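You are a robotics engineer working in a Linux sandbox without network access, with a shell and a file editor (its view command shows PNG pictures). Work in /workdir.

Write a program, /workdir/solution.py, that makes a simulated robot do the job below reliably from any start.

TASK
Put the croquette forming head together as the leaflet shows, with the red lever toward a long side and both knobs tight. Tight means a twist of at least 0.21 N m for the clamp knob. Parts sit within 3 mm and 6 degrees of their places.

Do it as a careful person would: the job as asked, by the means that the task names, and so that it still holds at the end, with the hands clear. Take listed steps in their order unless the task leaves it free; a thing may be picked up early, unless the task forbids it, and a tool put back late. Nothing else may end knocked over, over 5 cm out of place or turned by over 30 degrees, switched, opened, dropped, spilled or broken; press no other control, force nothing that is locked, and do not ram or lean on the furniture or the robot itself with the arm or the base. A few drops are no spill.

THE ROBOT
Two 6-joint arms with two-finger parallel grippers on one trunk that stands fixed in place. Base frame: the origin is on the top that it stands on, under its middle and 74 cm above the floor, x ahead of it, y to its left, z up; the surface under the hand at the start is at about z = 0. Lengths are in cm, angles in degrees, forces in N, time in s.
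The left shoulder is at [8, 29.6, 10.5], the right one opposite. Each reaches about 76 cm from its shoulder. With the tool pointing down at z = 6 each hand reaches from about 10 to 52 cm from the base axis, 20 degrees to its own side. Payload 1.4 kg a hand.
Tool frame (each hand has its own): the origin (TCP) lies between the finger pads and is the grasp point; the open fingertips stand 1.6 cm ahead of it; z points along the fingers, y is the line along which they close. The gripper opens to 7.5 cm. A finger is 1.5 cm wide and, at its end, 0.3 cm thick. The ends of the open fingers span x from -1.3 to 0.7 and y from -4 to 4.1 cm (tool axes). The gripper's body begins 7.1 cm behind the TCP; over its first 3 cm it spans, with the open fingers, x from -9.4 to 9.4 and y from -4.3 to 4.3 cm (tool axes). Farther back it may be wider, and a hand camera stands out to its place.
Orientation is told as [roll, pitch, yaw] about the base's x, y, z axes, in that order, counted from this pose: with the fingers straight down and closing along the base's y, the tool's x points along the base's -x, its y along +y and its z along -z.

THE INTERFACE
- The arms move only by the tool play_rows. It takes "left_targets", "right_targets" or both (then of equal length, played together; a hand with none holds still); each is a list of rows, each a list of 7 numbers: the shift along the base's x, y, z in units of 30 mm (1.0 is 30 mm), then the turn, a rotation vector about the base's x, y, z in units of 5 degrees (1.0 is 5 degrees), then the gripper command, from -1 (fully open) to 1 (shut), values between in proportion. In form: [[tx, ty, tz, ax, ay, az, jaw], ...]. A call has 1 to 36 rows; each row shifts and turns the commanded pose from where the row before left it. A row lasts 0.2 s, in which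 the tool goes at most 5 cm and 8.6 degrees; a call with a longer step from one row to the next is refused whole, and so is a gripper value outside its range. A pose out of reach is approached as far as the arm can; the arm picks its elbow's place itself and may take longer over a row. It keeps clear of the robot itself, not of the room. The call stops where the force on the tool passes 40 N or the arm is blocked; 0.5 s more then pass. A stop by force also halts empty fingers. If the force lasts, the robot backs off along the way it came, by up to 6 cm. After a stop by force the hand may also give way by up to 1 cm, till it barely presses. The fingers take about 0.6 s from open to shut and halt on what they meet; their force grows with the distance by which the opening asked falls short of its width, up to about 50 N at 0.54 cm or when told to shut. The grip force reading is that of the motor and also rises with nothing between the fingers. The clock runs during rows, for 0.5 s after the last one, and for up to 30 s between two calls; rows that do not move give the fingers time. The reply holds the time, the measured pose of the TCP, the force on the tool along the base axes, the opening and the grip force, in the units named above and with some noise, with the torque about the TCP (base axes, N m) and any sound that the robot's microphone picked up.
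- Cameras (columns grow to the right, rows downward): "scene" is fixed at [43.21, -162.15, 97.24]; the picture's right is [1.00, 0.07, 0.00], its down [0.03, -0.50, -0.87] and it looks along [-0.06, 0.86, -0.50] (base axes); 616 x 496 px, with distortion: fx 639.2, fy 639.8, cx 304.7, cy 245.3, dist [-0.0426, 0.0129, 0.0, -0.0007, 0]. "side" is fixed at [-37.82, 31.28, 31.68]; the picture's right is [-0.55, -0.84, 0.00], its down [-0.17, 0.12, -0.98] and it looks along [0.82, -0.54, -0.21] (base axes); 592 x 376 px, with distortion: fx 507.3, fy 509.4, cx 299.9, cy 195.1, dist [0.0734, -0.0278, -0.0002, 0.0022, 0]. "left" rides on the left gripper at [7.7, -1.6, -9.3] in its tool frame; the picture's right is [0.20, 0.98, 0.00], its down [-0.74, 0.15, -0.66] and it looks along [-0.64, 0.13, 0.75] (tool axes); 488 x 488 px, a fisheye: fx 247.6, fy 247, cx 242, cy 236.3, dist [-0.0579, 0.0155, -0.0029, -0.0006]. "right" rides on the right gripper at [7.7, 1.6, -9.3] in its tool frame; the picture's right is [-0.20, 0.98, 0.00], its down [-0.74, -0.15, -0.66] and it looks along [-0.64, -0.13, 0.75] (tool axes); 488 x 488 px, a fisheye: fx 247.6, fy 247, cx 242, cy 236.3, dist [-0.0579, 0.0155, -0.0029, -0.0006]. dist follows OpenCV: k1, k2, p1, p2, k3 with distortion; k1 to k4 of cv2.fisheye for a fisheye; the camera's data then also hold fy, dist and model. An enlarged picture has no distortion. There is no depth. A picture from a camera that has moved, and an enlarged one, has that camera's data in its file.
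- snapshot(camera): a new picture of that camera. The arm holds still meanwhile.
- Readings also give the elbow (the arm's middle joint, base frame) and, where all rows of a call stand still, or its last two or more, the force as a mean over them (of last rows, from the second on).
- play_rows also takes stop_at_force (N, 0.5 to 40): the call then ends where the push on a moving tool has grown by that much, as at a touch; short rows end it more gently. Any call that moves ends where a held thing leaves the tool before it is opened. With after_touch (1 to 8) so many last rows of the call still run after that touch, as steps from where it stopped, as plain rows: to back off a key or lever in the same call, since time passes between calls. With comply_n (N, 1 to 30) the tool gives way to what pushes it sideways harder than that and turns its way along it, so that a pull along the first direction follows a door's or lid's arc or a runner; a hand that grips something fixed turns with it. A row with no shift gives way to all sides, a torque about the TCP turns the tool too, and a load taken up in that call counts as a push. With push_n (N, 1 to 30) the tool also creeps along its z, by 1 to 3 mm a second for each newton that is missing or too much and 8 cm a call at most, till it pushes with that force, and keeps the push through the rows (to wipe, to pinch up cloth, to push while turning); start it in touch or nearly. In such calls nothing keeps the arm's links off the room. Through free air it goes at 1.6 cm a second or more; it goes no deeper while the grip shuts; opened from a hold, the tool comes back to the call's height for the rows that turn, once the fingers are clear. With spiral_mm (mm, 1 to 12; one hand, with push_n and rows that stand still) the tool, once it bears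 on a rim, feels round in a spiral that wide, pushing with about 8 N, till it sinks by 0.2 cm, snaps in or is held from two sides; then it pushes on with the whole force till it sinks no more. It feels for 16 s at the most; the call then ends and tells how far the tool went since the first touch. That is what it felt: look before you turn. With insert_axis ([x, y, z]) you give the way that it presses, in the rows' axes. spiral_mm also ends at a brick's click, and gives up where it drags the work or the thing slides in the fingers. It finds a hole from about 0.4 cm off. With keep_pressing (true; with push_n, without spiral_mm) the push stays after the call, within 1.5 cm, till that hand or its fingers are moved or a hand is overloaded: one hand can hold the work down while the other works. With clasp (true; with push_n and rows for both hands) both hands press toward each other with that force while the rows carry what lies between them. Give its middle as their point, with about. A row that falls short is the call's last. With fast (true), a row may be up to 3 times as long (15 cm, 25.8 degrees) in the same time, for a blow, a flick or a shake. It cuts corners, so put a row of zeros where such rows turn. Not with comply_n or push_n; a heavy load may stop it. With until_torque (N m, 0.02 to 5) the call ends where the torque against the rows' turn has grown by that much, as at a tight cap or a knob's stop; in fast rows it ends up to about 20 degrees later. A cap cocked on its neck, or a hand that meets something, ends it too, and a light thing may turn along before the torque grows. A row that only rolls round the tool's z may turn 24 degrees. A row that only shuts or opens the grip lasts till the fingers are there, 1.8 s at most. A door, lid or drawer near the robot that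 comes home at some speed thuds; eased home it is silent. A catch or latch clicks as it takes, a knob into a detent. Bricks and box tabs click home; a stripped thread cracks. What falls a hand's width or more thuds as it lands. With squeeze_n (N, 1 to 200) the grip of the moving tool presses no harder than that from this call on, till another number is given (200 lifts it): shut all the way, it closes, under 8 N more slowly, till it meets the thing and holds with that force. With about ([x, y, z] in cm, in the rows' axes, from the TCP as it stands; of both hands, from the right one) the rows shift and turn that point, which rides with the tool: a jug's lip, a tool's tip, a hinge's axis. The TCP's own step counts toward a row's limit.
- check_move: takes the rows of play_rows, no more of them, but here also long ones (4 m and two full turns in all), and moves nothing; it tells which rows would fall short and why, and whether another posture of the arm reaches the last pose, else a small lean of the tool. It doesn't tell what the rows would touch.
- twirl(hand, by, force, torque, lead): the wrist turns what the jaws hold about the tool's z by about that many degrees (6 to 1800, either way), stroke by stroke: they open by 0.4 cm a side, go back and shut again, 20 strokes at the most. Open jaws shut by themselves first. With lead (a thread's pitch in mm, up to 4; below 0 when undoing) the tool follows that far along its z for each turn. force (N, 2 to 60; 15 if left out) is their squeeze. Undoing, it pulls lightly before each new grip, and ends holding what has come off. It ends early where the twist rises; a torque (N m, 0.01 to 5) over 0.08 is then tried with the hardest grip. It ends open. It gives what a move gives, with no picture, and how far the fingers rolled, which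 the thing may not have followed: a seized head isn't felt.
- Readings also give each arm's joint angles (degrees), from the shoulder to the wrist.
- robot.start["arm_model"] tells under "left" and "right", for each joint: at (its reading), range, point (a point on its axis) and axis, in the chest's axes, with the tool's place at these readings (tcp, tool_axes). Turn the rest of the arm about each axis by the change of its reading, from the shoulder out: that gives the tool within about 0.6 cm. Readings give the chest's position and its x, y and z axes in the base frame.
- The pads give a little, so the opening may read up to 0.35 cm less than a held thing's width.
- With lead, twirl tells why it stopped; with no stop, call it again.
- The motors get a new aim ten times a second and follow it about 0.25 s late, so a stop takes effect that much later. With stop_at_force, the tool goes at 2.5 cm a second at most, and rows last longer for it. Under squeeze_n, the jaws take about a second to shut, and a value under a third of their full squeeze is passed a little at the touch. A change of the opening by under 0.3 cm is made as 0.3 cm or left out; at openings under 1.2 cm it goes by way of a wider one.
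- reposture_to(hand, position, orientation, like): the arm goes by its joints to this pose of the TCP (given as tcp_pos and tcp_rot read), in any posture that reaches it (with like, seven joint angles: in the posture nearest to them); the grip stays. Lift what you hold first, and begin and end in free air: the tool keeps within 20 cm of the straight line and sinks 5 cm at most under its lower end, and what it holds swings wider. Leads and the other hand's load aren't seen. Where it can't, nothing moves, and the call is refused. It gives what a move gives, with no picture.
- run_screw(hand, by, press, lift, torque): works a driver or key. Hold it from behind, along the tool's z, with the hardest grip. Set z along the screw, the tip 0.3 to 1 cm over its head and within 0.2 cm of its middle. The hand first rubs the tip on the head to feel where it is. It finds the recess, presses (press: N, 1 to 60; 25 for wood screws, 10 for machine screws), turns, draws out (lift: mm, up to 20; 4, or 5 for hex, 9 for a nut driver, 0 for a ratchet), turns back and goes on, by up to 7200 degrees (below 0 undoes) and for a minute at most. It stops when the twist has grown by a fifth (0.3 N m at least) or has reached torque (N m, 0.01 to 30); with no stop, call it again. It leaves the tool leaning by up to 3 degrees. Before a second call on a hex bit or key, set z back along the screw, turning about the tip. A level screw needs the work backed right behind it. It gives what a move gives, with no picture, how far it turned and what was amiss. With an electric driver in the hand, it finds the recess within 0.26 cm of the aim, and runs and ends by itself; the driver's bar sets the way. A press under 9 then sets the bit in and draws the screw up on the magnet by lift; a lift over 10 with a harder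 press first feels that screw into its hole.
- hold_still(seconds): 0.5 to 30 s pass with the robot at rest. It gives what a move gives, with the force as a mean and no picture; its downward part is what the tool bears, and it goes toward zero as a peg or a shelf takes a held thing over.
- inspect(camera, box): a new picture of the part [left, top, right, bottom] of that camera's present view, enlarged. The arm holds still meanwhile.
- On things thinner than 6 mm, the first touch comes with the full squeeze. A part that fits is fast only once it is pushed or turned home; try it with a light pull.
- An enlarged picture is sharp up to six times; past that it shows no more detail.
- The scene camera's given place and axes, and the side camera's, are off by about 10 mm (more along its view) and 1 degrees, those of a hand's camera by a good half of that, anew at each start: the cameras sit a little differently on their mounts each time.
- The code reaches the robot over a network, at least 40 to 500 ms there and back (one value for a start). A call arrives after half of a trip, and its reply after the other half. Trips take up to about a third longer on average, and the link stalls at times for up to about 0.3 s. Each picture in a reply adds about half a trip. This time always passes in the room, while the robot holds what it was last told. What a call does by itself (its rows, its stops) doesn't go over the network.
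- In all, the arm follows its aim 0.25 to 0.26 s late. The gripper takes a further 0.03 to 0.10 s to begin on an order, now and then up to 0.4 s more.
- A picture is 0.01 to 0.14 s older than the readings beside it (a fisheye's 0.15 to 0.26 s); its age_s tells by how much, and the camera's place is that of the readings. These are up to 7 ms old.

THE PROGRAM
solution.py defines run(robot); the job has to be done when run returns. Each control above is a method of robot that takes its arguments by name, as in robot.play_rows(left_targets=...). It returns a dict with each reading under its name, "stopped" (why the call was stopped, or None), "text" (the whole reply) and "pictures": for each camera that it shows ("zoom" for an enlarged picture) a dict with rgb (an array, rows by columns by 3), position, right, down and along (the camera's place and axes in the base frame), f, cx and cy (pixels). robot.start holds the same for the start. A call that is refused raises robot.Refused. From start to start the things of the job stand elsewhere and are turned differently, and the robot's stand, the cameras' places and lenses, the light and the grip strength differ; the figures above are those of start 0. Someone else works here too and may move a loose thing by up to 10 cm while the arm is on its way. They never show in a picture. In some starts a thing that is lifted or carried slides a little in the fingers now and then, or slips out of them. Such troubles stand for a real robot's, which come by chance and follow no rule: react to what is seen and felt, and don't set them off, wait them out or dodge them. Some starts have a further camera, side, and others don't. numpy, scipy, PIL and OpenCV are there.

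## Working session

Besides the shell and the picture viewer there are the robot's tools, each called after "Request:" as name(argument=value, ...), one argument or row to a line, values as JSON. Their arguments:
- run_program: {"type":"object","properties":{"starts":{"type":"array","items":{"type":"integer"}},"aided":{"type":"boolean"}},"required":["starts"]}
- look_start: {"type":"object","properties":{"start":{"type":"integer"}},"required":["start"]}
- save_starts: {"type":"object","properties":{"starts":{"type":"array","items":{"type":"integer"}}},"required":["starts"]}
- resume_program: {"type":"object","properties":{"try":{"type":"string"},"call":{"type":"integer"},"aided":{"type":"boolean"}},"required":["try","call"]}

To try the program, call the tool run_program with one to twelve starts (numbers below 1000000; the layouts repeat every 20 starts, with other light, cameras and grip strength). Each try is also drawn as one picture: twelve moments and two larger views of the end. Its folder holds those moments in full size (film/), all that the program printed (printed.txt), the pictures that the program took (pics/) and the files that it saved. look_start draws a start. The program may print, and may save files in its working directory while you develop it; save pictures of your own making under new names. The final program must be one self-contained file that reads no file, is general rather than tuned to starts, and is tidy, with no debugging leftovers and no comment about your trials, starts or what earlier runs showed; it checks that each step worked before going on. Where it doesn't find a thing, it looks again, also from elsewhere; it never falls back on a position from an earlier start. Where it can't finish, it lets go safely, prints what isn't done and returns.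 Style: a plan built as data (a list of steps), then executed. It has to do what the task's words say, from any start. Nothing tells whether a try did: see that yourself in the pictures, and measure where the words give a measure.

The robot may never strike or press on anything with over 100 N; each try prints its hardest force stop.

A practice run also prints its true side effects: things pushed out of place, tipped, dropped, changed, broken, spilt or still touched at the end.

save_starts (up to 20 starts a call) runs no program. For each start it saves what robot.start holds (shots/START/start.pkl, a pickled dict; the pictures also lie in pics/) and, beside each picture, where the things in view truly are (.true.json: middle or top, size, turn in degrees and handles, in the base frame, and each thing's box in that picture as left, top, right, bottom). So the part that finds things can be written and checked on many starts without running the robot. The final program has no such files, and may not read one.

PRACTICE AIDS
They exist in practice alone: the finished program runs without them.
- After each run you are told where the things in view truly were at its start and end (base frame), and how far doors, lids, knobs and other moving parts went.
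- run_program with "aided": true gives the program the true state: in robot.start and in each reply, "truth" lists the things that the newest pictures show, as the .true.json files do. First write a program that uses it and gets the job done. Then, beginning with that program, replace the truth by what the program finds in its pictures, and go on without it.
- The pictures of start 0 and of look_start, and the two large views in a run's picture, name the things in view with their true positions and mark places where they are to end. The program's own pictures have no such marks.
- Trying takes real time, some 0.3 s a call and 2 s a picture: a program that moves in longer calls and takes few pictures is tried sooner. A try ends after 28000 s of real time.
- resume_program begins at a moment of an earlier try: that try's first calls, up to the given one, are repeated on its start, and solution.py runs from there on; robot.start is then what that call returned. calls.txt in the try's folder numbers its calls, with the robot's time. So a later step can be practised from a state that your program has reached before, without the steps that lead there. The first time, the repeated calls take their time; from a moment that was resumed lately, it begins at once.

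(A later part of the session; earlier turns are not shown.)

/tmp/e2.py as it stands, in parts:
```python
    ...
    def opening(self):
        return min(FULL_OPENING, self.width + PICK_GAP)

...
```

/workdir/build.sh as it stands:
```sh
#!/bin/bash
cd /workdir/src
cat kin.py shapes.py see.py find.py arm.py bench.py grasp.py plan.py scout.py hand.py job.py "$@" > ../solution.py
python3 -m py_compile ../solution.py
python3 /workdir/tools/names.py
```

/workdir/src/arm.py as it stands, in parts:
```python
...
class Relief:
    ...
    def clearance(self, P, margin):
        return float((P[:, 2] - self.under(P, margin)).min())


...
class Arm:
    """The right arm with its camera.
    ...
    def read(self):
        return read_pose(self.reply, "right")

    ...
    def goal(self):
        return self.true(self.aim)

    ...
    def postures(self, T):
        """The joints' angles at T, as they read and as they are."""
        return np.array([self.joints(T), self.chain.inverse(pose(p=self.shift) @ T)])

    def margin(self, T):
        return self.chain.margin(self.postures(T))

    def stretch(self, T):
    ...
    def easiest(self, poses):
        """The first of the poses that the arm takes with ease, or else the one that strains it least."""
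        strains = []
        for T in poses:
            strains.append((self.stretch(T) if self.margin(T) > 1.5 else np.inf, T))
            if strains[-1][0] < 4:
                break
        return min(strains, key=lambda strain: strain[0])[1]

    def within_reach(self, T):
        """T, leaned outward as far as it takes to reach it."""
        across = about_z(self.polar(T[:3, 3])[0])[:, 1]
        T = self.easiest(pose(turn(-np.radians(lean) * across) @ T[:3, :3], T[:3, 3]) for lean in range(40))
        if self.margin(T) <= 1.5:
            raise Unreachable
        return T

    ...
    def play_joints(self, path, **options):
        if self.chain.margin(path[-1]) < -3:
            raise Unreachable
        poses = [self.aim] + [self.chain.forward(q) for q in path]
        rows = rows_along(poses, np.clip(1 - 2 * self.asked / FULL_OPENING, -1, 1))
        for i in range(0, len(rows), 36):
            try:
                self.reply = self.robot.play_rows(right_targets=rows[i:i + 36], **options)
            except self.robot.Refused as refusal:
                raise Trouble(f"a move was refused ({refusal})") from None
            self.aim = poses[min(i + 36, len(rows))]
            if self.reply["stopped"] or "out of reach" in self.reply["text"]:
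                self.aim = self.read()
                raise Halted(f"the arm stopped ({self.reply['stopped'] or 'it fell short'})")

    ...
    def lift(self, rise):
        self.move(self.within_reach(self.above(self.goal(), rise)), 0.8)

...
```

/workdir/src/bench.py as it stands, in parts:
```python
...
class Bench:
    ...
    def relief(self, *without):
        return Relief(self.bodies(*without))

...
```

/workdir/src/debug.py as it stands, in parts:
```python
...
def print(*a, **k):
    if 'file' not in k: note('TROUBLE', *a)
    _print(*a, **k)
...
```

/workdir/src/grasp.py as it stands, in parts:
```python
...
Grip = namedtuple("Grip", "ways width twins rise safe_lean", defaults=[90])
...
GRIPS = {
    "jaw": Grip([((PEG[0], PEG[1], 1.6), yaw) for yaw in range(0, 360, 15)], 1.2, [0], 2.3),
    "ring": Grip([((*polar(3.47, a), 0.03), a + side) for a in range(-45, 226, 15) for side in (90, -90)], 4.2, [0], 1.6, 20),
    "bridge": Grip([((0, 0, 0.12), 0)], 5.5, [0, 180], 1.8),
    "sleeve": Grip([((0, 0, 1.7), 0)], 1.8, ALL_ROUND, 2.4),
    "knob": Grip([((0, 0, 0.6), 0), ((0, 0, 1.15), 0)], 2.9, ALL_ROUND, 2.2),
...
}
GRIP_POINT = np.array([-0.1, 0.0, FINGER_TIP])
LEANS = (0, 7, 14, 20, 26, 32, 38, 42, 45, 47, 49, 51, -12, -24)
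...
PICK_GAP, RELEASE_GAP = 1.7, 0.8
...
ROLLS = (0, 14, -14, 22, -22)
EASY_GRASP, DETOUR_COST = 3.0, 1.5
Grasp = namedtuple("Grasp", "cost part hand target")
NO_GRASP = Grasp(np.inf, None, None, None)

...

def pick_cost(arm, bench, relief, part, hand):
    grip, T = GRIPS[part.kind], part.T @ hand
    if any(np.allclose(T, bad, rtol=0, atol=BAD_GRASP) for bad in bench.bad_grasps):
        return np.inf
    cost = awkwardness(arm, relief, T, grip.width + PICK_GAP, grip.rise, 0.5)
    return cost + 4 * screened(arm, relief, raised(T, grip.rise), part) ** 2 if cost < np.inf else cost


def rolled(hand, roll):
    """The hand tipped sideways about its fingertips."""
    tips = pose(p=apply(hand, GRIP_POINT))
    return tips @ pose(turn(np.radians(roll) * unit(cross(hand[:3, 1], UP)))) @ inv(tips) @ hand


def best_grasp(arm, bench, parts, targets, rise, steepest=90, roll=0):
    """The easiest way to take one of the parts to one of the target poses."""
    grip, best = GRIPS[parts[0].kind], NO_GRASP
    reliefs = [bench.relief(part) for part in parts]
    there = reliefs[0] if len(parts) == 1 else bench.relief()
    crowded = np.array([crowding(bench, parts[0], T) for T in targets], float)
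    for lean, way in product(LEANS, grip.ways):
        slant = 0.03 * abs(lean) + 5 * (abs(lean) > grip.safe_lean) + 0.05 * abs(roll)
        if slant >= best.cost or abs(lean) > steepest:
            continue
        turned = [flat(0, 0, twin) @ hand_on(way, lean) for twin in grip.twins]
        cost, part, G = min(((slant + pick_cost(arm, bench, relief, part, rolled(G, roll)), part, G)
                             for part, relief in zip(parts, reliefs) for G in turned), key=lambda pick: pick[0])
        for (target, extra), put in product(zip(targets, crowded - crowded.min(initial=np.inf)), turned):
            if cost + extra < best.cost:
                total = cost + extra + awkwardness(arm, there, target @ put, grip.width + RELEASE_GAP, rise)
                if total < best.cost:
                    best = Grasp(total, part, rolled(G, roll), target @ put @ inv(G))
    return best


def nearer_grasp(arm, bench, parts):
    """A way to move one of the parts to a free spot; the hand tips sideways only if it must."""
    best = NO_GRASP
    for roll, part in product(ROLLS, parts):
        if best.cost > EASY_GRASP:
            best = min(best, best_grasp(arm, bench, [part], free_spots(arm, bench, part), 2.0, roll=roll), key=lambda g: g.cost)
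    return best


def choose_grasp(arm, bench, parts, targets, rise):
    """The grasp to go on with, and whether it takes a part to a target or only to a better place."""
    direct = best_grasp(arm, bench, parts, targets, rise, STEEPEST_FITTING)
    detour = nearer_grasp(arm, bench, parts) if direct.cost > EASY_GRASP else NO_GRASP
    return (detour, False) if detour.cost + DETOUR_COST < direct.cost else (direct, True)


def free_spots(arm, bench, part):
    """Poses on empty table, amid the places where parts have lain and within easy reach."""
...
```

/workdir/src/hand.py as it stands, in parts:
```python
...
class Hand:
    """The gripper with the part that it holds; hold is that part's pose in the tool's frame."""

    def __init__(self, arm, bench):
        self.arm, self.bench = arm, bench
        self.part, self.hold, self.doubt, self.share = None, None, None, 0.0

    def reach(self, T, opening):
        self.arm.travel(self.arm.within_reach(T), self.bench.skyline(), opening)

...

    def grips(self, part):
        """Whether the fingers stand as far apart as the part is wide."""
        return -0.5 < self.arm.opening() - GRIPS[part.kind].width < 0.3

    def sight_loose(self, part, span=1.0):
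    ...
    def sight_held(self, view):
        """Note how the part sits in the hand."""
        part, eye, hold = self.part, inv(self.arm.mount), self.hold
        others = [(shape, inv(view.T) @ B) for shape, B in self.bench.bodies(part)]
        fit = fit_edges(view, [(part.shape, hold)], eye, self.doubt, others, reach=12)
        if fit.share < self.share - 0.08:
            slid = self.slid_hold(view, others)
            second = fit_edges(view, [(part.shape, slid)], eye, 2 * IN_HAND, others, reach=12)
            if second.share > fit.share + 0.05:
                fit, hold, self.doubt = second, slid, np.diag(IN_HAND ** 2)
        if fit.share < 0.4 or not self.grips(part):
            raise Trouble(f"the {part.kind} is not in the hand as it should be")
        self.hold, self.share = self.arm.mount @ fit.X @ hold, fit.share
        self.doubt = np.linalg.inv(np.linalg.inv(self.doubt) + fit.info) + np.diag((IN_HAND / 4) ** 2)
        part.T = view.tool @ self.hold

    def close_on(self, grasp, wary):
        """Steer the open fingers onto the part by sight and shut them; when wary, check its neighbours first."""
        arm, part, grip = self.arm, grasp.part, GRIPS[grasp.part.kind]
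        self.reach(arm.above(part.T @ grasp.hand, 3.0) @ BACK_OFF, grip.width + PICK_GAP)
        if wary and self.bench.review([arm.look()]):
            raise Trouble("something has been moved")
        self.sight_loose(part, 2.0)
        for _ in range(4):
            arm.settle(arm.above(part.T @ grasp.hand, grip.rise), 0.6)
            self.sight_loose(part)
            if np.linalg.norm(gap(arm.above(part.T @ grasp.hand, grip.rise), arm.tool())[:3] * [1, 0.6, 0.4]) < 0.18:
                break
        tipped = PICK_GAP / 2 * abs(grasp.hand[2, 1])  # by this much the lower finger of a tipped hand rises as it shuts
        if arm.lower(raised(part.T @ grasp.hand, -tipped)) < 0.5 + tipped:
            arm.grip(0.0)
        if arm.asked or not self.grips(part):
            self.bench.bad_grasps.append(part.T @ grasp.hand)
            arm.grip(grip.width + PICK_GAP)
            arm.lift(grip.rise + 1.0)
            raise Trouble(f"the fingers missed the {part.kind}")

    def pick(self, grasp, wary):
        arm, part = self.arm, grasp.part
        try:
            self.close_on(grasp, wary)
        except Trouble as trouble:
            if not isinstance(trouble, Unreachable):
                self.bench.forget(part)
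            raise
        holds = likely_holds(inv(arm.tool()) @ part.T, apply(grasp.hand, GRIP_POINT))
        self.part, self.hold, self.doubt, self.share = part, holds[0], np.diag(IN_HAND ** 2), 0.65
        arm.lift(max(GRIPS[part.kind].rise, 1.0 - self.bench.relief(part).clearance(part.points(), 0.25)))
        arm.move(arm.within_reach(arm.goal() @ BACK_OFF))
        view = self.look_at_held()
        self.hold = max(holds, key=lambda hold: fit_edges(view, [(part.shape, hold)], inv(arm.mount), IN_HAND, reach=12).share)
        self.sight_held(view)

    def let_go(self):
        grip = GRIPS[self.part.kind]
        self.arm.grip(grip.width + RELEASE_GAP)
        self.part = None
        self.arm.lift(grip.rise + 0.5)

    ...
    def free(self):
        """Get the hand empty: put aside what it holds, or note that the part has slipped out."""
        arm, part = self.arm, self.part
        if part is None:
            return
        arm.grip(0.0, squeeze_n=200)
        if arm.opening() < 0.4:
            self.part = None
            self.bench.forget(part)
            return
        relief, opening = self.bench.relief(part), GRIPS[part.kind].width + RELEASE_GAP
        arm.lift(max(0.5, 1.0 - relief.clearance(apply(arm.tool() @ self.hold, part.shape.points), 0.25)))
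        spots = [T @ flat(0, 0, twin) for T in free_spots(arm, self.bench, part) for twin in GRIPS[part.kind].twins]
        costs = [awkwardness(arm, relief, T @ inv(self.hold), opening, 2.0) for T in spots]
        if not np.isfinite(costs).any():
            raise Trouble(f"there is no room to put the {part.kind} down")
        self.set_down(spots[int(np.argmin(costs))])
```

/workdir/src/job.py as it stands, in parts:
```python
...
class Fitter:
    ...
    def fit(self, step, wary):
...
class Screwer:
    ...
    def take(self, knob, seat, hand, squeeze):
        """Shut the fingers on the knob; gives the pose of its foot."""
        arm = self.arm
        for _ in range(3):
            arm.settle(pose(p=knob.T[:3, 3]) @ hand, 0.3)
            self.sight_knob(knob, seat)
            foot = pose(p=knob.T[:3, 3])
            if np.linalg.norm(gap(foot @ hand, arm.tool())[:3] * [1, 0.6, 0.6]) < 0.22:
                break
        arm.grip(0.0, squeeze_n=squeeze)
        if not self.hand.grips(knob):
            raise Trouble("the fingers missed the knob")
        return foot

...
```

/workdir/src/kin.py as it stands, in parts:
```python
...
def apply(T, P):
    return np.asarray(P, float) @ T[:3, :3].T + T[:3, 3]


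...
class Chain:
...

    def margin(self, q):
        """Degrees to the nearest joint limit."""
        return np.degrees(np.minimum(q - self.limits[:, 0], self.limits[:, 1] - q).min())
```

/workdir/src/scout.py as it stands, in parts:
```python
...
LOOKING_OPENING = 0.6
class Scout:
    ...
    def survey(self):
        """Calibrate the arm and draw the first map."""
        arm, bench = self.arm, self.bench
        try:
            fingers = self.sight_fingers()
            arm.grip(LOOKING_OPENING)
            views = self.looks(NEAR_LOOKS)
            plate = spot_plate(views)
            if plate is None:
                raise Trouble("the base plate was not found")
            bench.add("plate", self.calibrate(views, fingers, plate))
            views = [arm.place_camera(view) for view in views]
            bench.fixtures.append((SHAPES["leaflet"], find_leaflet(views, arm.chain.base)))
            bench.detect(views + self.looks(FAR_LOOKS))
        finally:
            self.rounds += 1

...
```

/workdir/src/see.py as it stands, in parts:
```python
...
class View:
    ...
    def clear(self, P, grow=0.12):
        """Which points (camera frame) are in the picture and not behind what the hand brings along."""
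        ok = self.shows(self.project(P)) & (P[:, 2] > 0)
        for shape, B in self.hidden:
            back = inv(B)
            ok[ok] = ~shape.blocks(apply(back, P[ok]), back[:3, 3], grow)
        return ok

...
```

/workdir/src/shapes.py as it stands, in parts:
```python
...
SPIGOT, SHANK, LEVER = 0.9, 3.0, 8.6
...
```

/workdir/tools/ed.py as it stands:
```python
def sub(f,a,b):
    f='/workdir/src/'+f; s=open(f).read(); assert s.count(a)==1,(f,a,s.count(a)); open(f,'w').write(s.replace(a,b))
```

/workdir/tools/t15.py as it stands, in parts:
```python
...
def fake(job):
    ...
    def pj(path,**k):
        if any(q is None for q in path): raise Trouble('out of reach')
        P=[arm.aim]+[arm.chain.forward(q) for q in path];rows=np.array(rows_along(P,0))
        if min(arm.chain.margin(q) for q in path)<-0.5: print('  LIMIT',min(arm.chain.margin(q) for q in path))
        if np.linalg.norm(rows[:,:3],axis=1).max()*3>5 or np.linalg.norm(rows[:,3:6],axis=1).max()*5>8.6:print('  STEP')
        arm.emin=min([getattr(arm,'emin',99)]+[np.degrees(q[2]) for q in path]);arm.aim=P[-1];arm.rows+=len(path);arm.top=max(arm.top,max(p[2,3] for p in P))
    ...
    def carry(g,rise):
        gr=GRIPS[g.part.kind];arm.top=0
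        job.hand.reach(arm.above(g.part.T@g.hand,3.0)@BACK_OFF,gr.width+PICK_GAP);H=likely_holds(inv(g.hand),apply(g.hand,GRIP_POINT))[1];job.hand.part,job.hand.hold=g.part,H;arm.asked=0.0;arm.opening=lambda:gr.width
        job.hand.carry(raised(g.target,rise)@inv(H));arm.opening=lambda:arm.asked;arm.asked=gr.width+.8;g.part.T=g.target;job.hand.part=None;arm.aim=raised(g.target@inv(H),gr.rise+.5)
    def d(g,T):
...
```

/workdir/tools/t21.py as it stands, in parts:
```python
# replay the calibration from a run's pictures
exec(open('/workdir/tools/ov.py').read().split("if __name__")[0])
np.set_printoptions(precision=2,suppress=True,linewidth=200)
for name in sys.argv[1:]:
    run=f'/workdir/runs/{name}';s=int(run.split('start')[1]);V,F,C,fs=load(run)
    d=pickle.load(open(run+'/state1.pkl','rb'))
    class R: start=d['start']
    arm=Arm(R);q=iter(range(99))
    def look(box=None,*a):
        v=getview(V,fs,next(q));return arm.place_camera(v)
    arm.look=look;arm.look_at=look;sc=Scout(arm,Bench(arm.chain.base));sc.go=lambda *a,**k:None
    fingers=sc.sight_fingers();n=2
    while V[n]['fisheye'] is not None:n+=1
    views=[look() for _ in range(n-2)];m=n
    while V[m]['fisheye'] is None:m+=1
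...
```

```bash
cd /workdir; cat > /tmp/e4.py <<'E'
exec(open('/workdir/tools/ed.py').read())
sub('grasp.py','''GRIP_POINT = np''','''# Good for moving a part nearer, but not firm enough for fitting it.
SPARE_GRIPS = {"ring": [Grip([((0, -LEVER, 1.0), yaw) for yaw in range(0, 360, 15)], 1.8, [0], 3.2)]}
GRIP_POINT = np''')
sub('grasp.py','''"cost part hand target")
NO_GRASP = Grasp(np.inf, None, None, None)''','''"cost part grip hand target")
NO_GRASP = Grasp(np.inf, None, None, None, None)''')
sub('grasp.py','''def pick_cost(arm, bench, relief, part, hand):
    grip, T = GRIPS[part.kind], part.T @ hand
    if any''','''def pick_cost(arm, bench, relief, part, grip, T):
    if any''')
sub('grasp.py','def best_grasp(arm, bench, parts, targets','def best_grasp(arm, bench, parts, grip, targets')
sub('grasp.py','''    grip, best = GRIPS[parts[0].kind], NO_GRASP
    reliefs = [bench.relief(part) for part in parts]
''','''    best, reliefs = NO_GRASP, [bench.relief(part) for part in parts]
''')
sub('grasp.py','pick_cost(arm, bench, relief, part, rolled(G, roll))','pick_cost(arm, bench, relief, part, grip, part.T @ rolled(G, roll))')
sub('grasp.py','Grasp(total, part, rolled','Grasp(total, part, grip, rolled')
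sub('grasp.py','''    best = NO_GRASP
    for roll, part in product(ROLLS, parts):
        if best.cost > EASY_GRASP:
            best = min(best, best_grasp(arm, bench, [part], free_spots(arm, bench, part), 2.0, roll=roll), key=lambda g: g.cost)
''','''    best, kind = NO_GRASP, parts[0].kind
    for roll, grip, part in product(ROLLS, [GRIPS[kind], *SPARE_GRIPS.get(kind, [])], parts):
        if best.cost > EASY_GRASP:
            grasp = best_grasp(arm, bench, [part], grip, free_spots(arm, bench, part), grip.rise, roll=roll)
            best = min(best, grasp, key=lambda g: g.cost)
''')
sub('grasp.py','direct = best_grasp(arm, bench, parts, targets','direct = best_grasp(arm, bench, parts, GRIPS[parts[0].kind], targets')
sub('hand.py','''that it holds; hold is that part's pose in the tool's frame."""''','''that it holds by a grip; hold is that part's pose in the tool's frame."""''')
sub('hand.py','self.part, self.hold, self.doubt, self.share = None, None, None, 0.0','self.part, self.grip, self.hold, self.doubt, self.share = None, None, None, None, 0.0')
sub('hand.py','''    def grips(self, part):
        """Whether the fingers stand as far apart as the part is wide."""
        return -0.5 < self.arm.opening() - GRIPS[part.kind].width < 0.3
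''','''    def has(self, grip):
        """Whether the fingers stand as far apart as they do in that grip."""
        return -0.5 < self.arm.opening() - grip.width < 0.3
''')
sub('hand.py','if fit.share < 0.4 or not self.grips(part):','if fit.share < 0.4 or not self.has(self.grip):')
sub('hand.py','arm, part, grip = self.arm, grasp.part, GRIPS[grasp.part.kind]','arm, part, grip = self.arm, grasp.part, grasp.grip')
sub('hand.py','if arm.asked or not self.grips(part):','if arm.asked or not self.has(grip):')
sub('hand.py','self.part, self.hold, self.doubt, self.share = part, holds[0],','self.part, self.grip, self.hold, self.doubt, self.share = part, grasp.grip, holds[0],')
sub('hand.py','arm.lift(max(GRIPS[part.kind].rise, 1.0','arm.lift(max(grasp.grip.rise, 1.0')
sub('hand.py','''        grip = GRIPS[self.part.kind]
        self.arm.grip(grip.width + RELEASE_GAP)
        self.part = None
        self.arm.lift(grip.rise + 0.5)''','''        self.arm.grip(self.grip.width + RELEASE_GAP)
        self.part = None
        self.arm.lift(self.grip.rise + 0.5)''')
sub('hand.py','GRIPS[part.kind].width + RELEASE_GAP','self.grip.width + RELEASE_GAP')
sub('hand.py','for twin in GRIPS[part.kind].twins]','for twin in self.grip.twins]')
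sub('job.py','if not self.hand.grips(knob):','if not self.hand.has(GRIPS["knob"]):')
E
python3 /tmp/e4.py; sed -i 's/gr=GRIPS\[g.part.kind\]/gr=g.grip/; s/out.append(o+.:TROUBLE/import traceback;os.environ.get("TB") and traceback.print_exc();out.append(o+\x27:TROUBLE/' tools/t15.py; ./build.sh debug.py cfg.py; python3 tools/t15.py 17; TB=1 python3 tools/t15.py 7 2>&1 | grep -v '\^\^' | tail -40 | cut -c1-300
```

```text
17 17s 828 emin 45 [1.2 0.7] j j j j j j r[19/20/e54/r0 0.7]:7/86/e113/r0 1.7 s s b k (180/0) k (180/0) n t^16
7 26s 893 emin 49 [1.4 0.8] j j j j j j[32/-7/e57/r0 1.0] r[14/-19/e54/r0 0.6]:14/-59/e116/r0 1.1 s s b k (180/0) k (150/32) n[50/-35/e57/r0 1.6] t^17
```

```bash
cd /workdir; cat > /tmp/r7.py <<'E'
import sys;sys.argv=[sys.argv[0],'7']
src=open('/workdir/tools/t15.py').read();a,b_=src.split("if __name__")
exec(a);SPARE_GRIPS.clear()
old=Arm.route
def route(s,stops,relief,points):
    r=old(s,stops,relief,points)
    if r is None:
        T=s.goal();print('route fails',np.degrees(stops).round(),T[:3,3],np.degrees(s.postures(T)).round(),relief.clearance(apply(T,points),2.0))
    return r
Arm.route=route
exec("if __name__"+b_)
E
python3 /tmp/r7.py 2>&1 | cut -c1-300| head -30
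```

```text
route fails [[  27.   20.   92.   63.  101. -116.]
 [  51.   24.   85.   60.   89.   -0.]] [ 43.851 -18.394   8.54 ] [[  27.   20.   92.   63.  101. -116.]
 [  27.   24.   86.   68.  101. -120.]] 0.8218559988062992
route fails [[  27.   20.   92.   63.  101. -116.]
 [  20.   11.   94.   71.   90. -116.]
 [  20.   11.   94.   71.   90.   -0.]
 [  51.   24.   85.   60.   89.   -0.]] [ 43.851 -18.394   8.54 ] [[  27.   20.   92.   63.  101. -116.]
 [  27.   24.   86.   68.  101. -120.]] 0.8218559988062992
route fails [[  27.   20.   92.   63.  101. -116.]
 [ -18.   41.   58.   62.   88.   -2.]] [ 43.851 -18.394   8.54 ] [[  27.   20.   92.   63.  101. -116.]
 [  27.   24.   86.   68.  101. -120.]] 0.8218559988062992
route fails [[  27.   20.   92.   63.  101. -116.]
 [  20.   11.   94.   71.   90. -116.]
 [  20.   11.   94.   71.   90.   -2.]
 [ -18.   41.   58.   62.   88.   -2.]] [ 43.851 -18.394   8.54 ] [[  27.   20.   92.   63.  101. -116.]
 [  27.   24.   86.   68.  101. -120.]] 0.8218559988062992
route fails [[  27.   20.   92.   63.  101. -116.]
 [   2.   49.   55.   36.   51.  -37.]] [ 43.851 -18.394   8.54 ] [[  27.   20.   92.   63.  101. -116.]
 [  27.   24.   86.   68.  101. -120.]] 0.8218559988062992
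route fails [[  27.   20.   92.   63.  101. -116.]
 [  20.   11.   94.   71.   90. -116.]
 [  20.   11.   94.   71.   90.  -37.]
 [   2.   49.   55.   36.   51.  -37.]] [ 43.851 -18.394   8.54 ] [[  27.   20.   92.   63.  101. -116.]
 [  27.   24.   86.   68.  101. -120.]] 0.8218559988062992
route fails [[  27.   20.   92.   63.  101. -116.]
 [  27.   42.   53.   55.   87.   -2.]] [ 43.851 -18.394   8.54 ] [[  27.   20.   92.   63.  101. -116.]
 [  27.   24.   86.   68.  101. -120.]] 0.8218559988062992
route fails [[  27.   20.   92.   63.  101. -116.]
 [  20.   11.   94.   71.   90. -116.]
 [  20.   11.   94.   71.   90.   -2.]
```

```bash
cd /workdir; grep -n "margin(" src/{kin,arm,grasp,hand,job,scout}.py; cat > /tmp/e5.py <<'E'
exec(open('/workdir/tools/ed.py').read())
sub('kin.py','''    def margin(self, q):
        """Degrees to the nearest joint limit."""
        return np.degrees(np.minimum(q - self.limits[:, 0], self.limits[:, 1] - q).min())''','''    def margins(self, q):
        """Degrees from each joint to its nearer limit."""
        return np.degrees(np.minimum(q - self.limits[:, 0], self.limits[:, 1] - q))''')
sub('arm.py','''        return self.chain.margin(self.postures(T))
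''','''        return self.chain.margins(self.postures(T)).min()

    def reaches(self, T):
        """Whether the arm gets to T, however the hand may have to roll."""
        return self.chain.margins(self.postures(T))[:, :5].min() > 1.5
''')
sub('arm.py','if self.margin(T) > 1.5 else np.inf','if self.reaches(T) else np.inf')
sub('arm.py','''        if self.margin(T) <= 1.5:
            raise''','''        if not self.reaches(T):
            raise''')
sub('arm.py','self.chain.margin(path[-1]) < -3','self.chain.margins(path[-1]).min() < -3')
E
python3 /tmp/e5.py; sed -i 's/arm.chain.margin(q)/arm.chain.margins(q).min()/g; s/arm.aim=raised(g.target@inv(H),gr.rise+.5)/arm.aim=arm.chain.forward(arm.joints(raised(g.target@inv(H),gr.rise+.5)))/' tools/t15.py;  ./build.sh debug.py cfg.py; python3 tools/t15.py 7 8 | cut -c1-300; cat src/cfg.py; python3 tools/t21.py 022_start47 | grep -v '^    '
```

```text
src/kin.py:149:    def margin(self, q):
src/arm.py:115:    def margin(self, T):
src/arm.py:116:        return self.chain.margin(self.postures(T))
src/arm.py:135:            strains.append((self.stretch(T) if self.margin(T) > 1.5 else np.inf, T))
src/arm.py:144:        if self.margin(T) <= 1.5:
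src/arm.py:154:        if self.chain.margin(path[-1]) < -3:
src/grasp.py:40:    top = T if arm.margin(T) <= 1.5 else arm.above(T, rise, sway)
src/grasp.py:41:    margin = min(arm.margin(T), arm.margin(top))
src/job.py:57:            if arm.margin(target @ inv(hand.hold)) < 0 or self.bench.relief(part).clearance(
7 26s 894 emin 49 [1.4 0.8] j j j j j j[32/-7/e57/r0 1.0] r[14/-19/e54/r0 0.6]:14/-59/e116/r0 1.1 s s b k (180/0) k (150/32) n[50/-35/e57/r0 1.6] t^17
8 35s 803 emin 40 [0.2 0.6] j j j j j j:7/40/e148/r0 2.9 r:19/31/e45/r0 1.4 s s b k (180/7) k[52/33/e46/r21 3.6] (120/25) n t^16

022_start47 11 [-0.    0.24  0.03  3.87  0.2  -3.92]
022_start47 16 [ 0.    0.48 -0.32  3.94  0.36 -3.86]
```

```bash
cd /workdir; python3 - <<'E'
exec(open('/workdir/tools/ed.py').read())
sub('scout.py','''            arm.grip(LOOKING_OPENING)
''','')
E
./build.sh debug.py cfg.py
```

```text
(no output)
```

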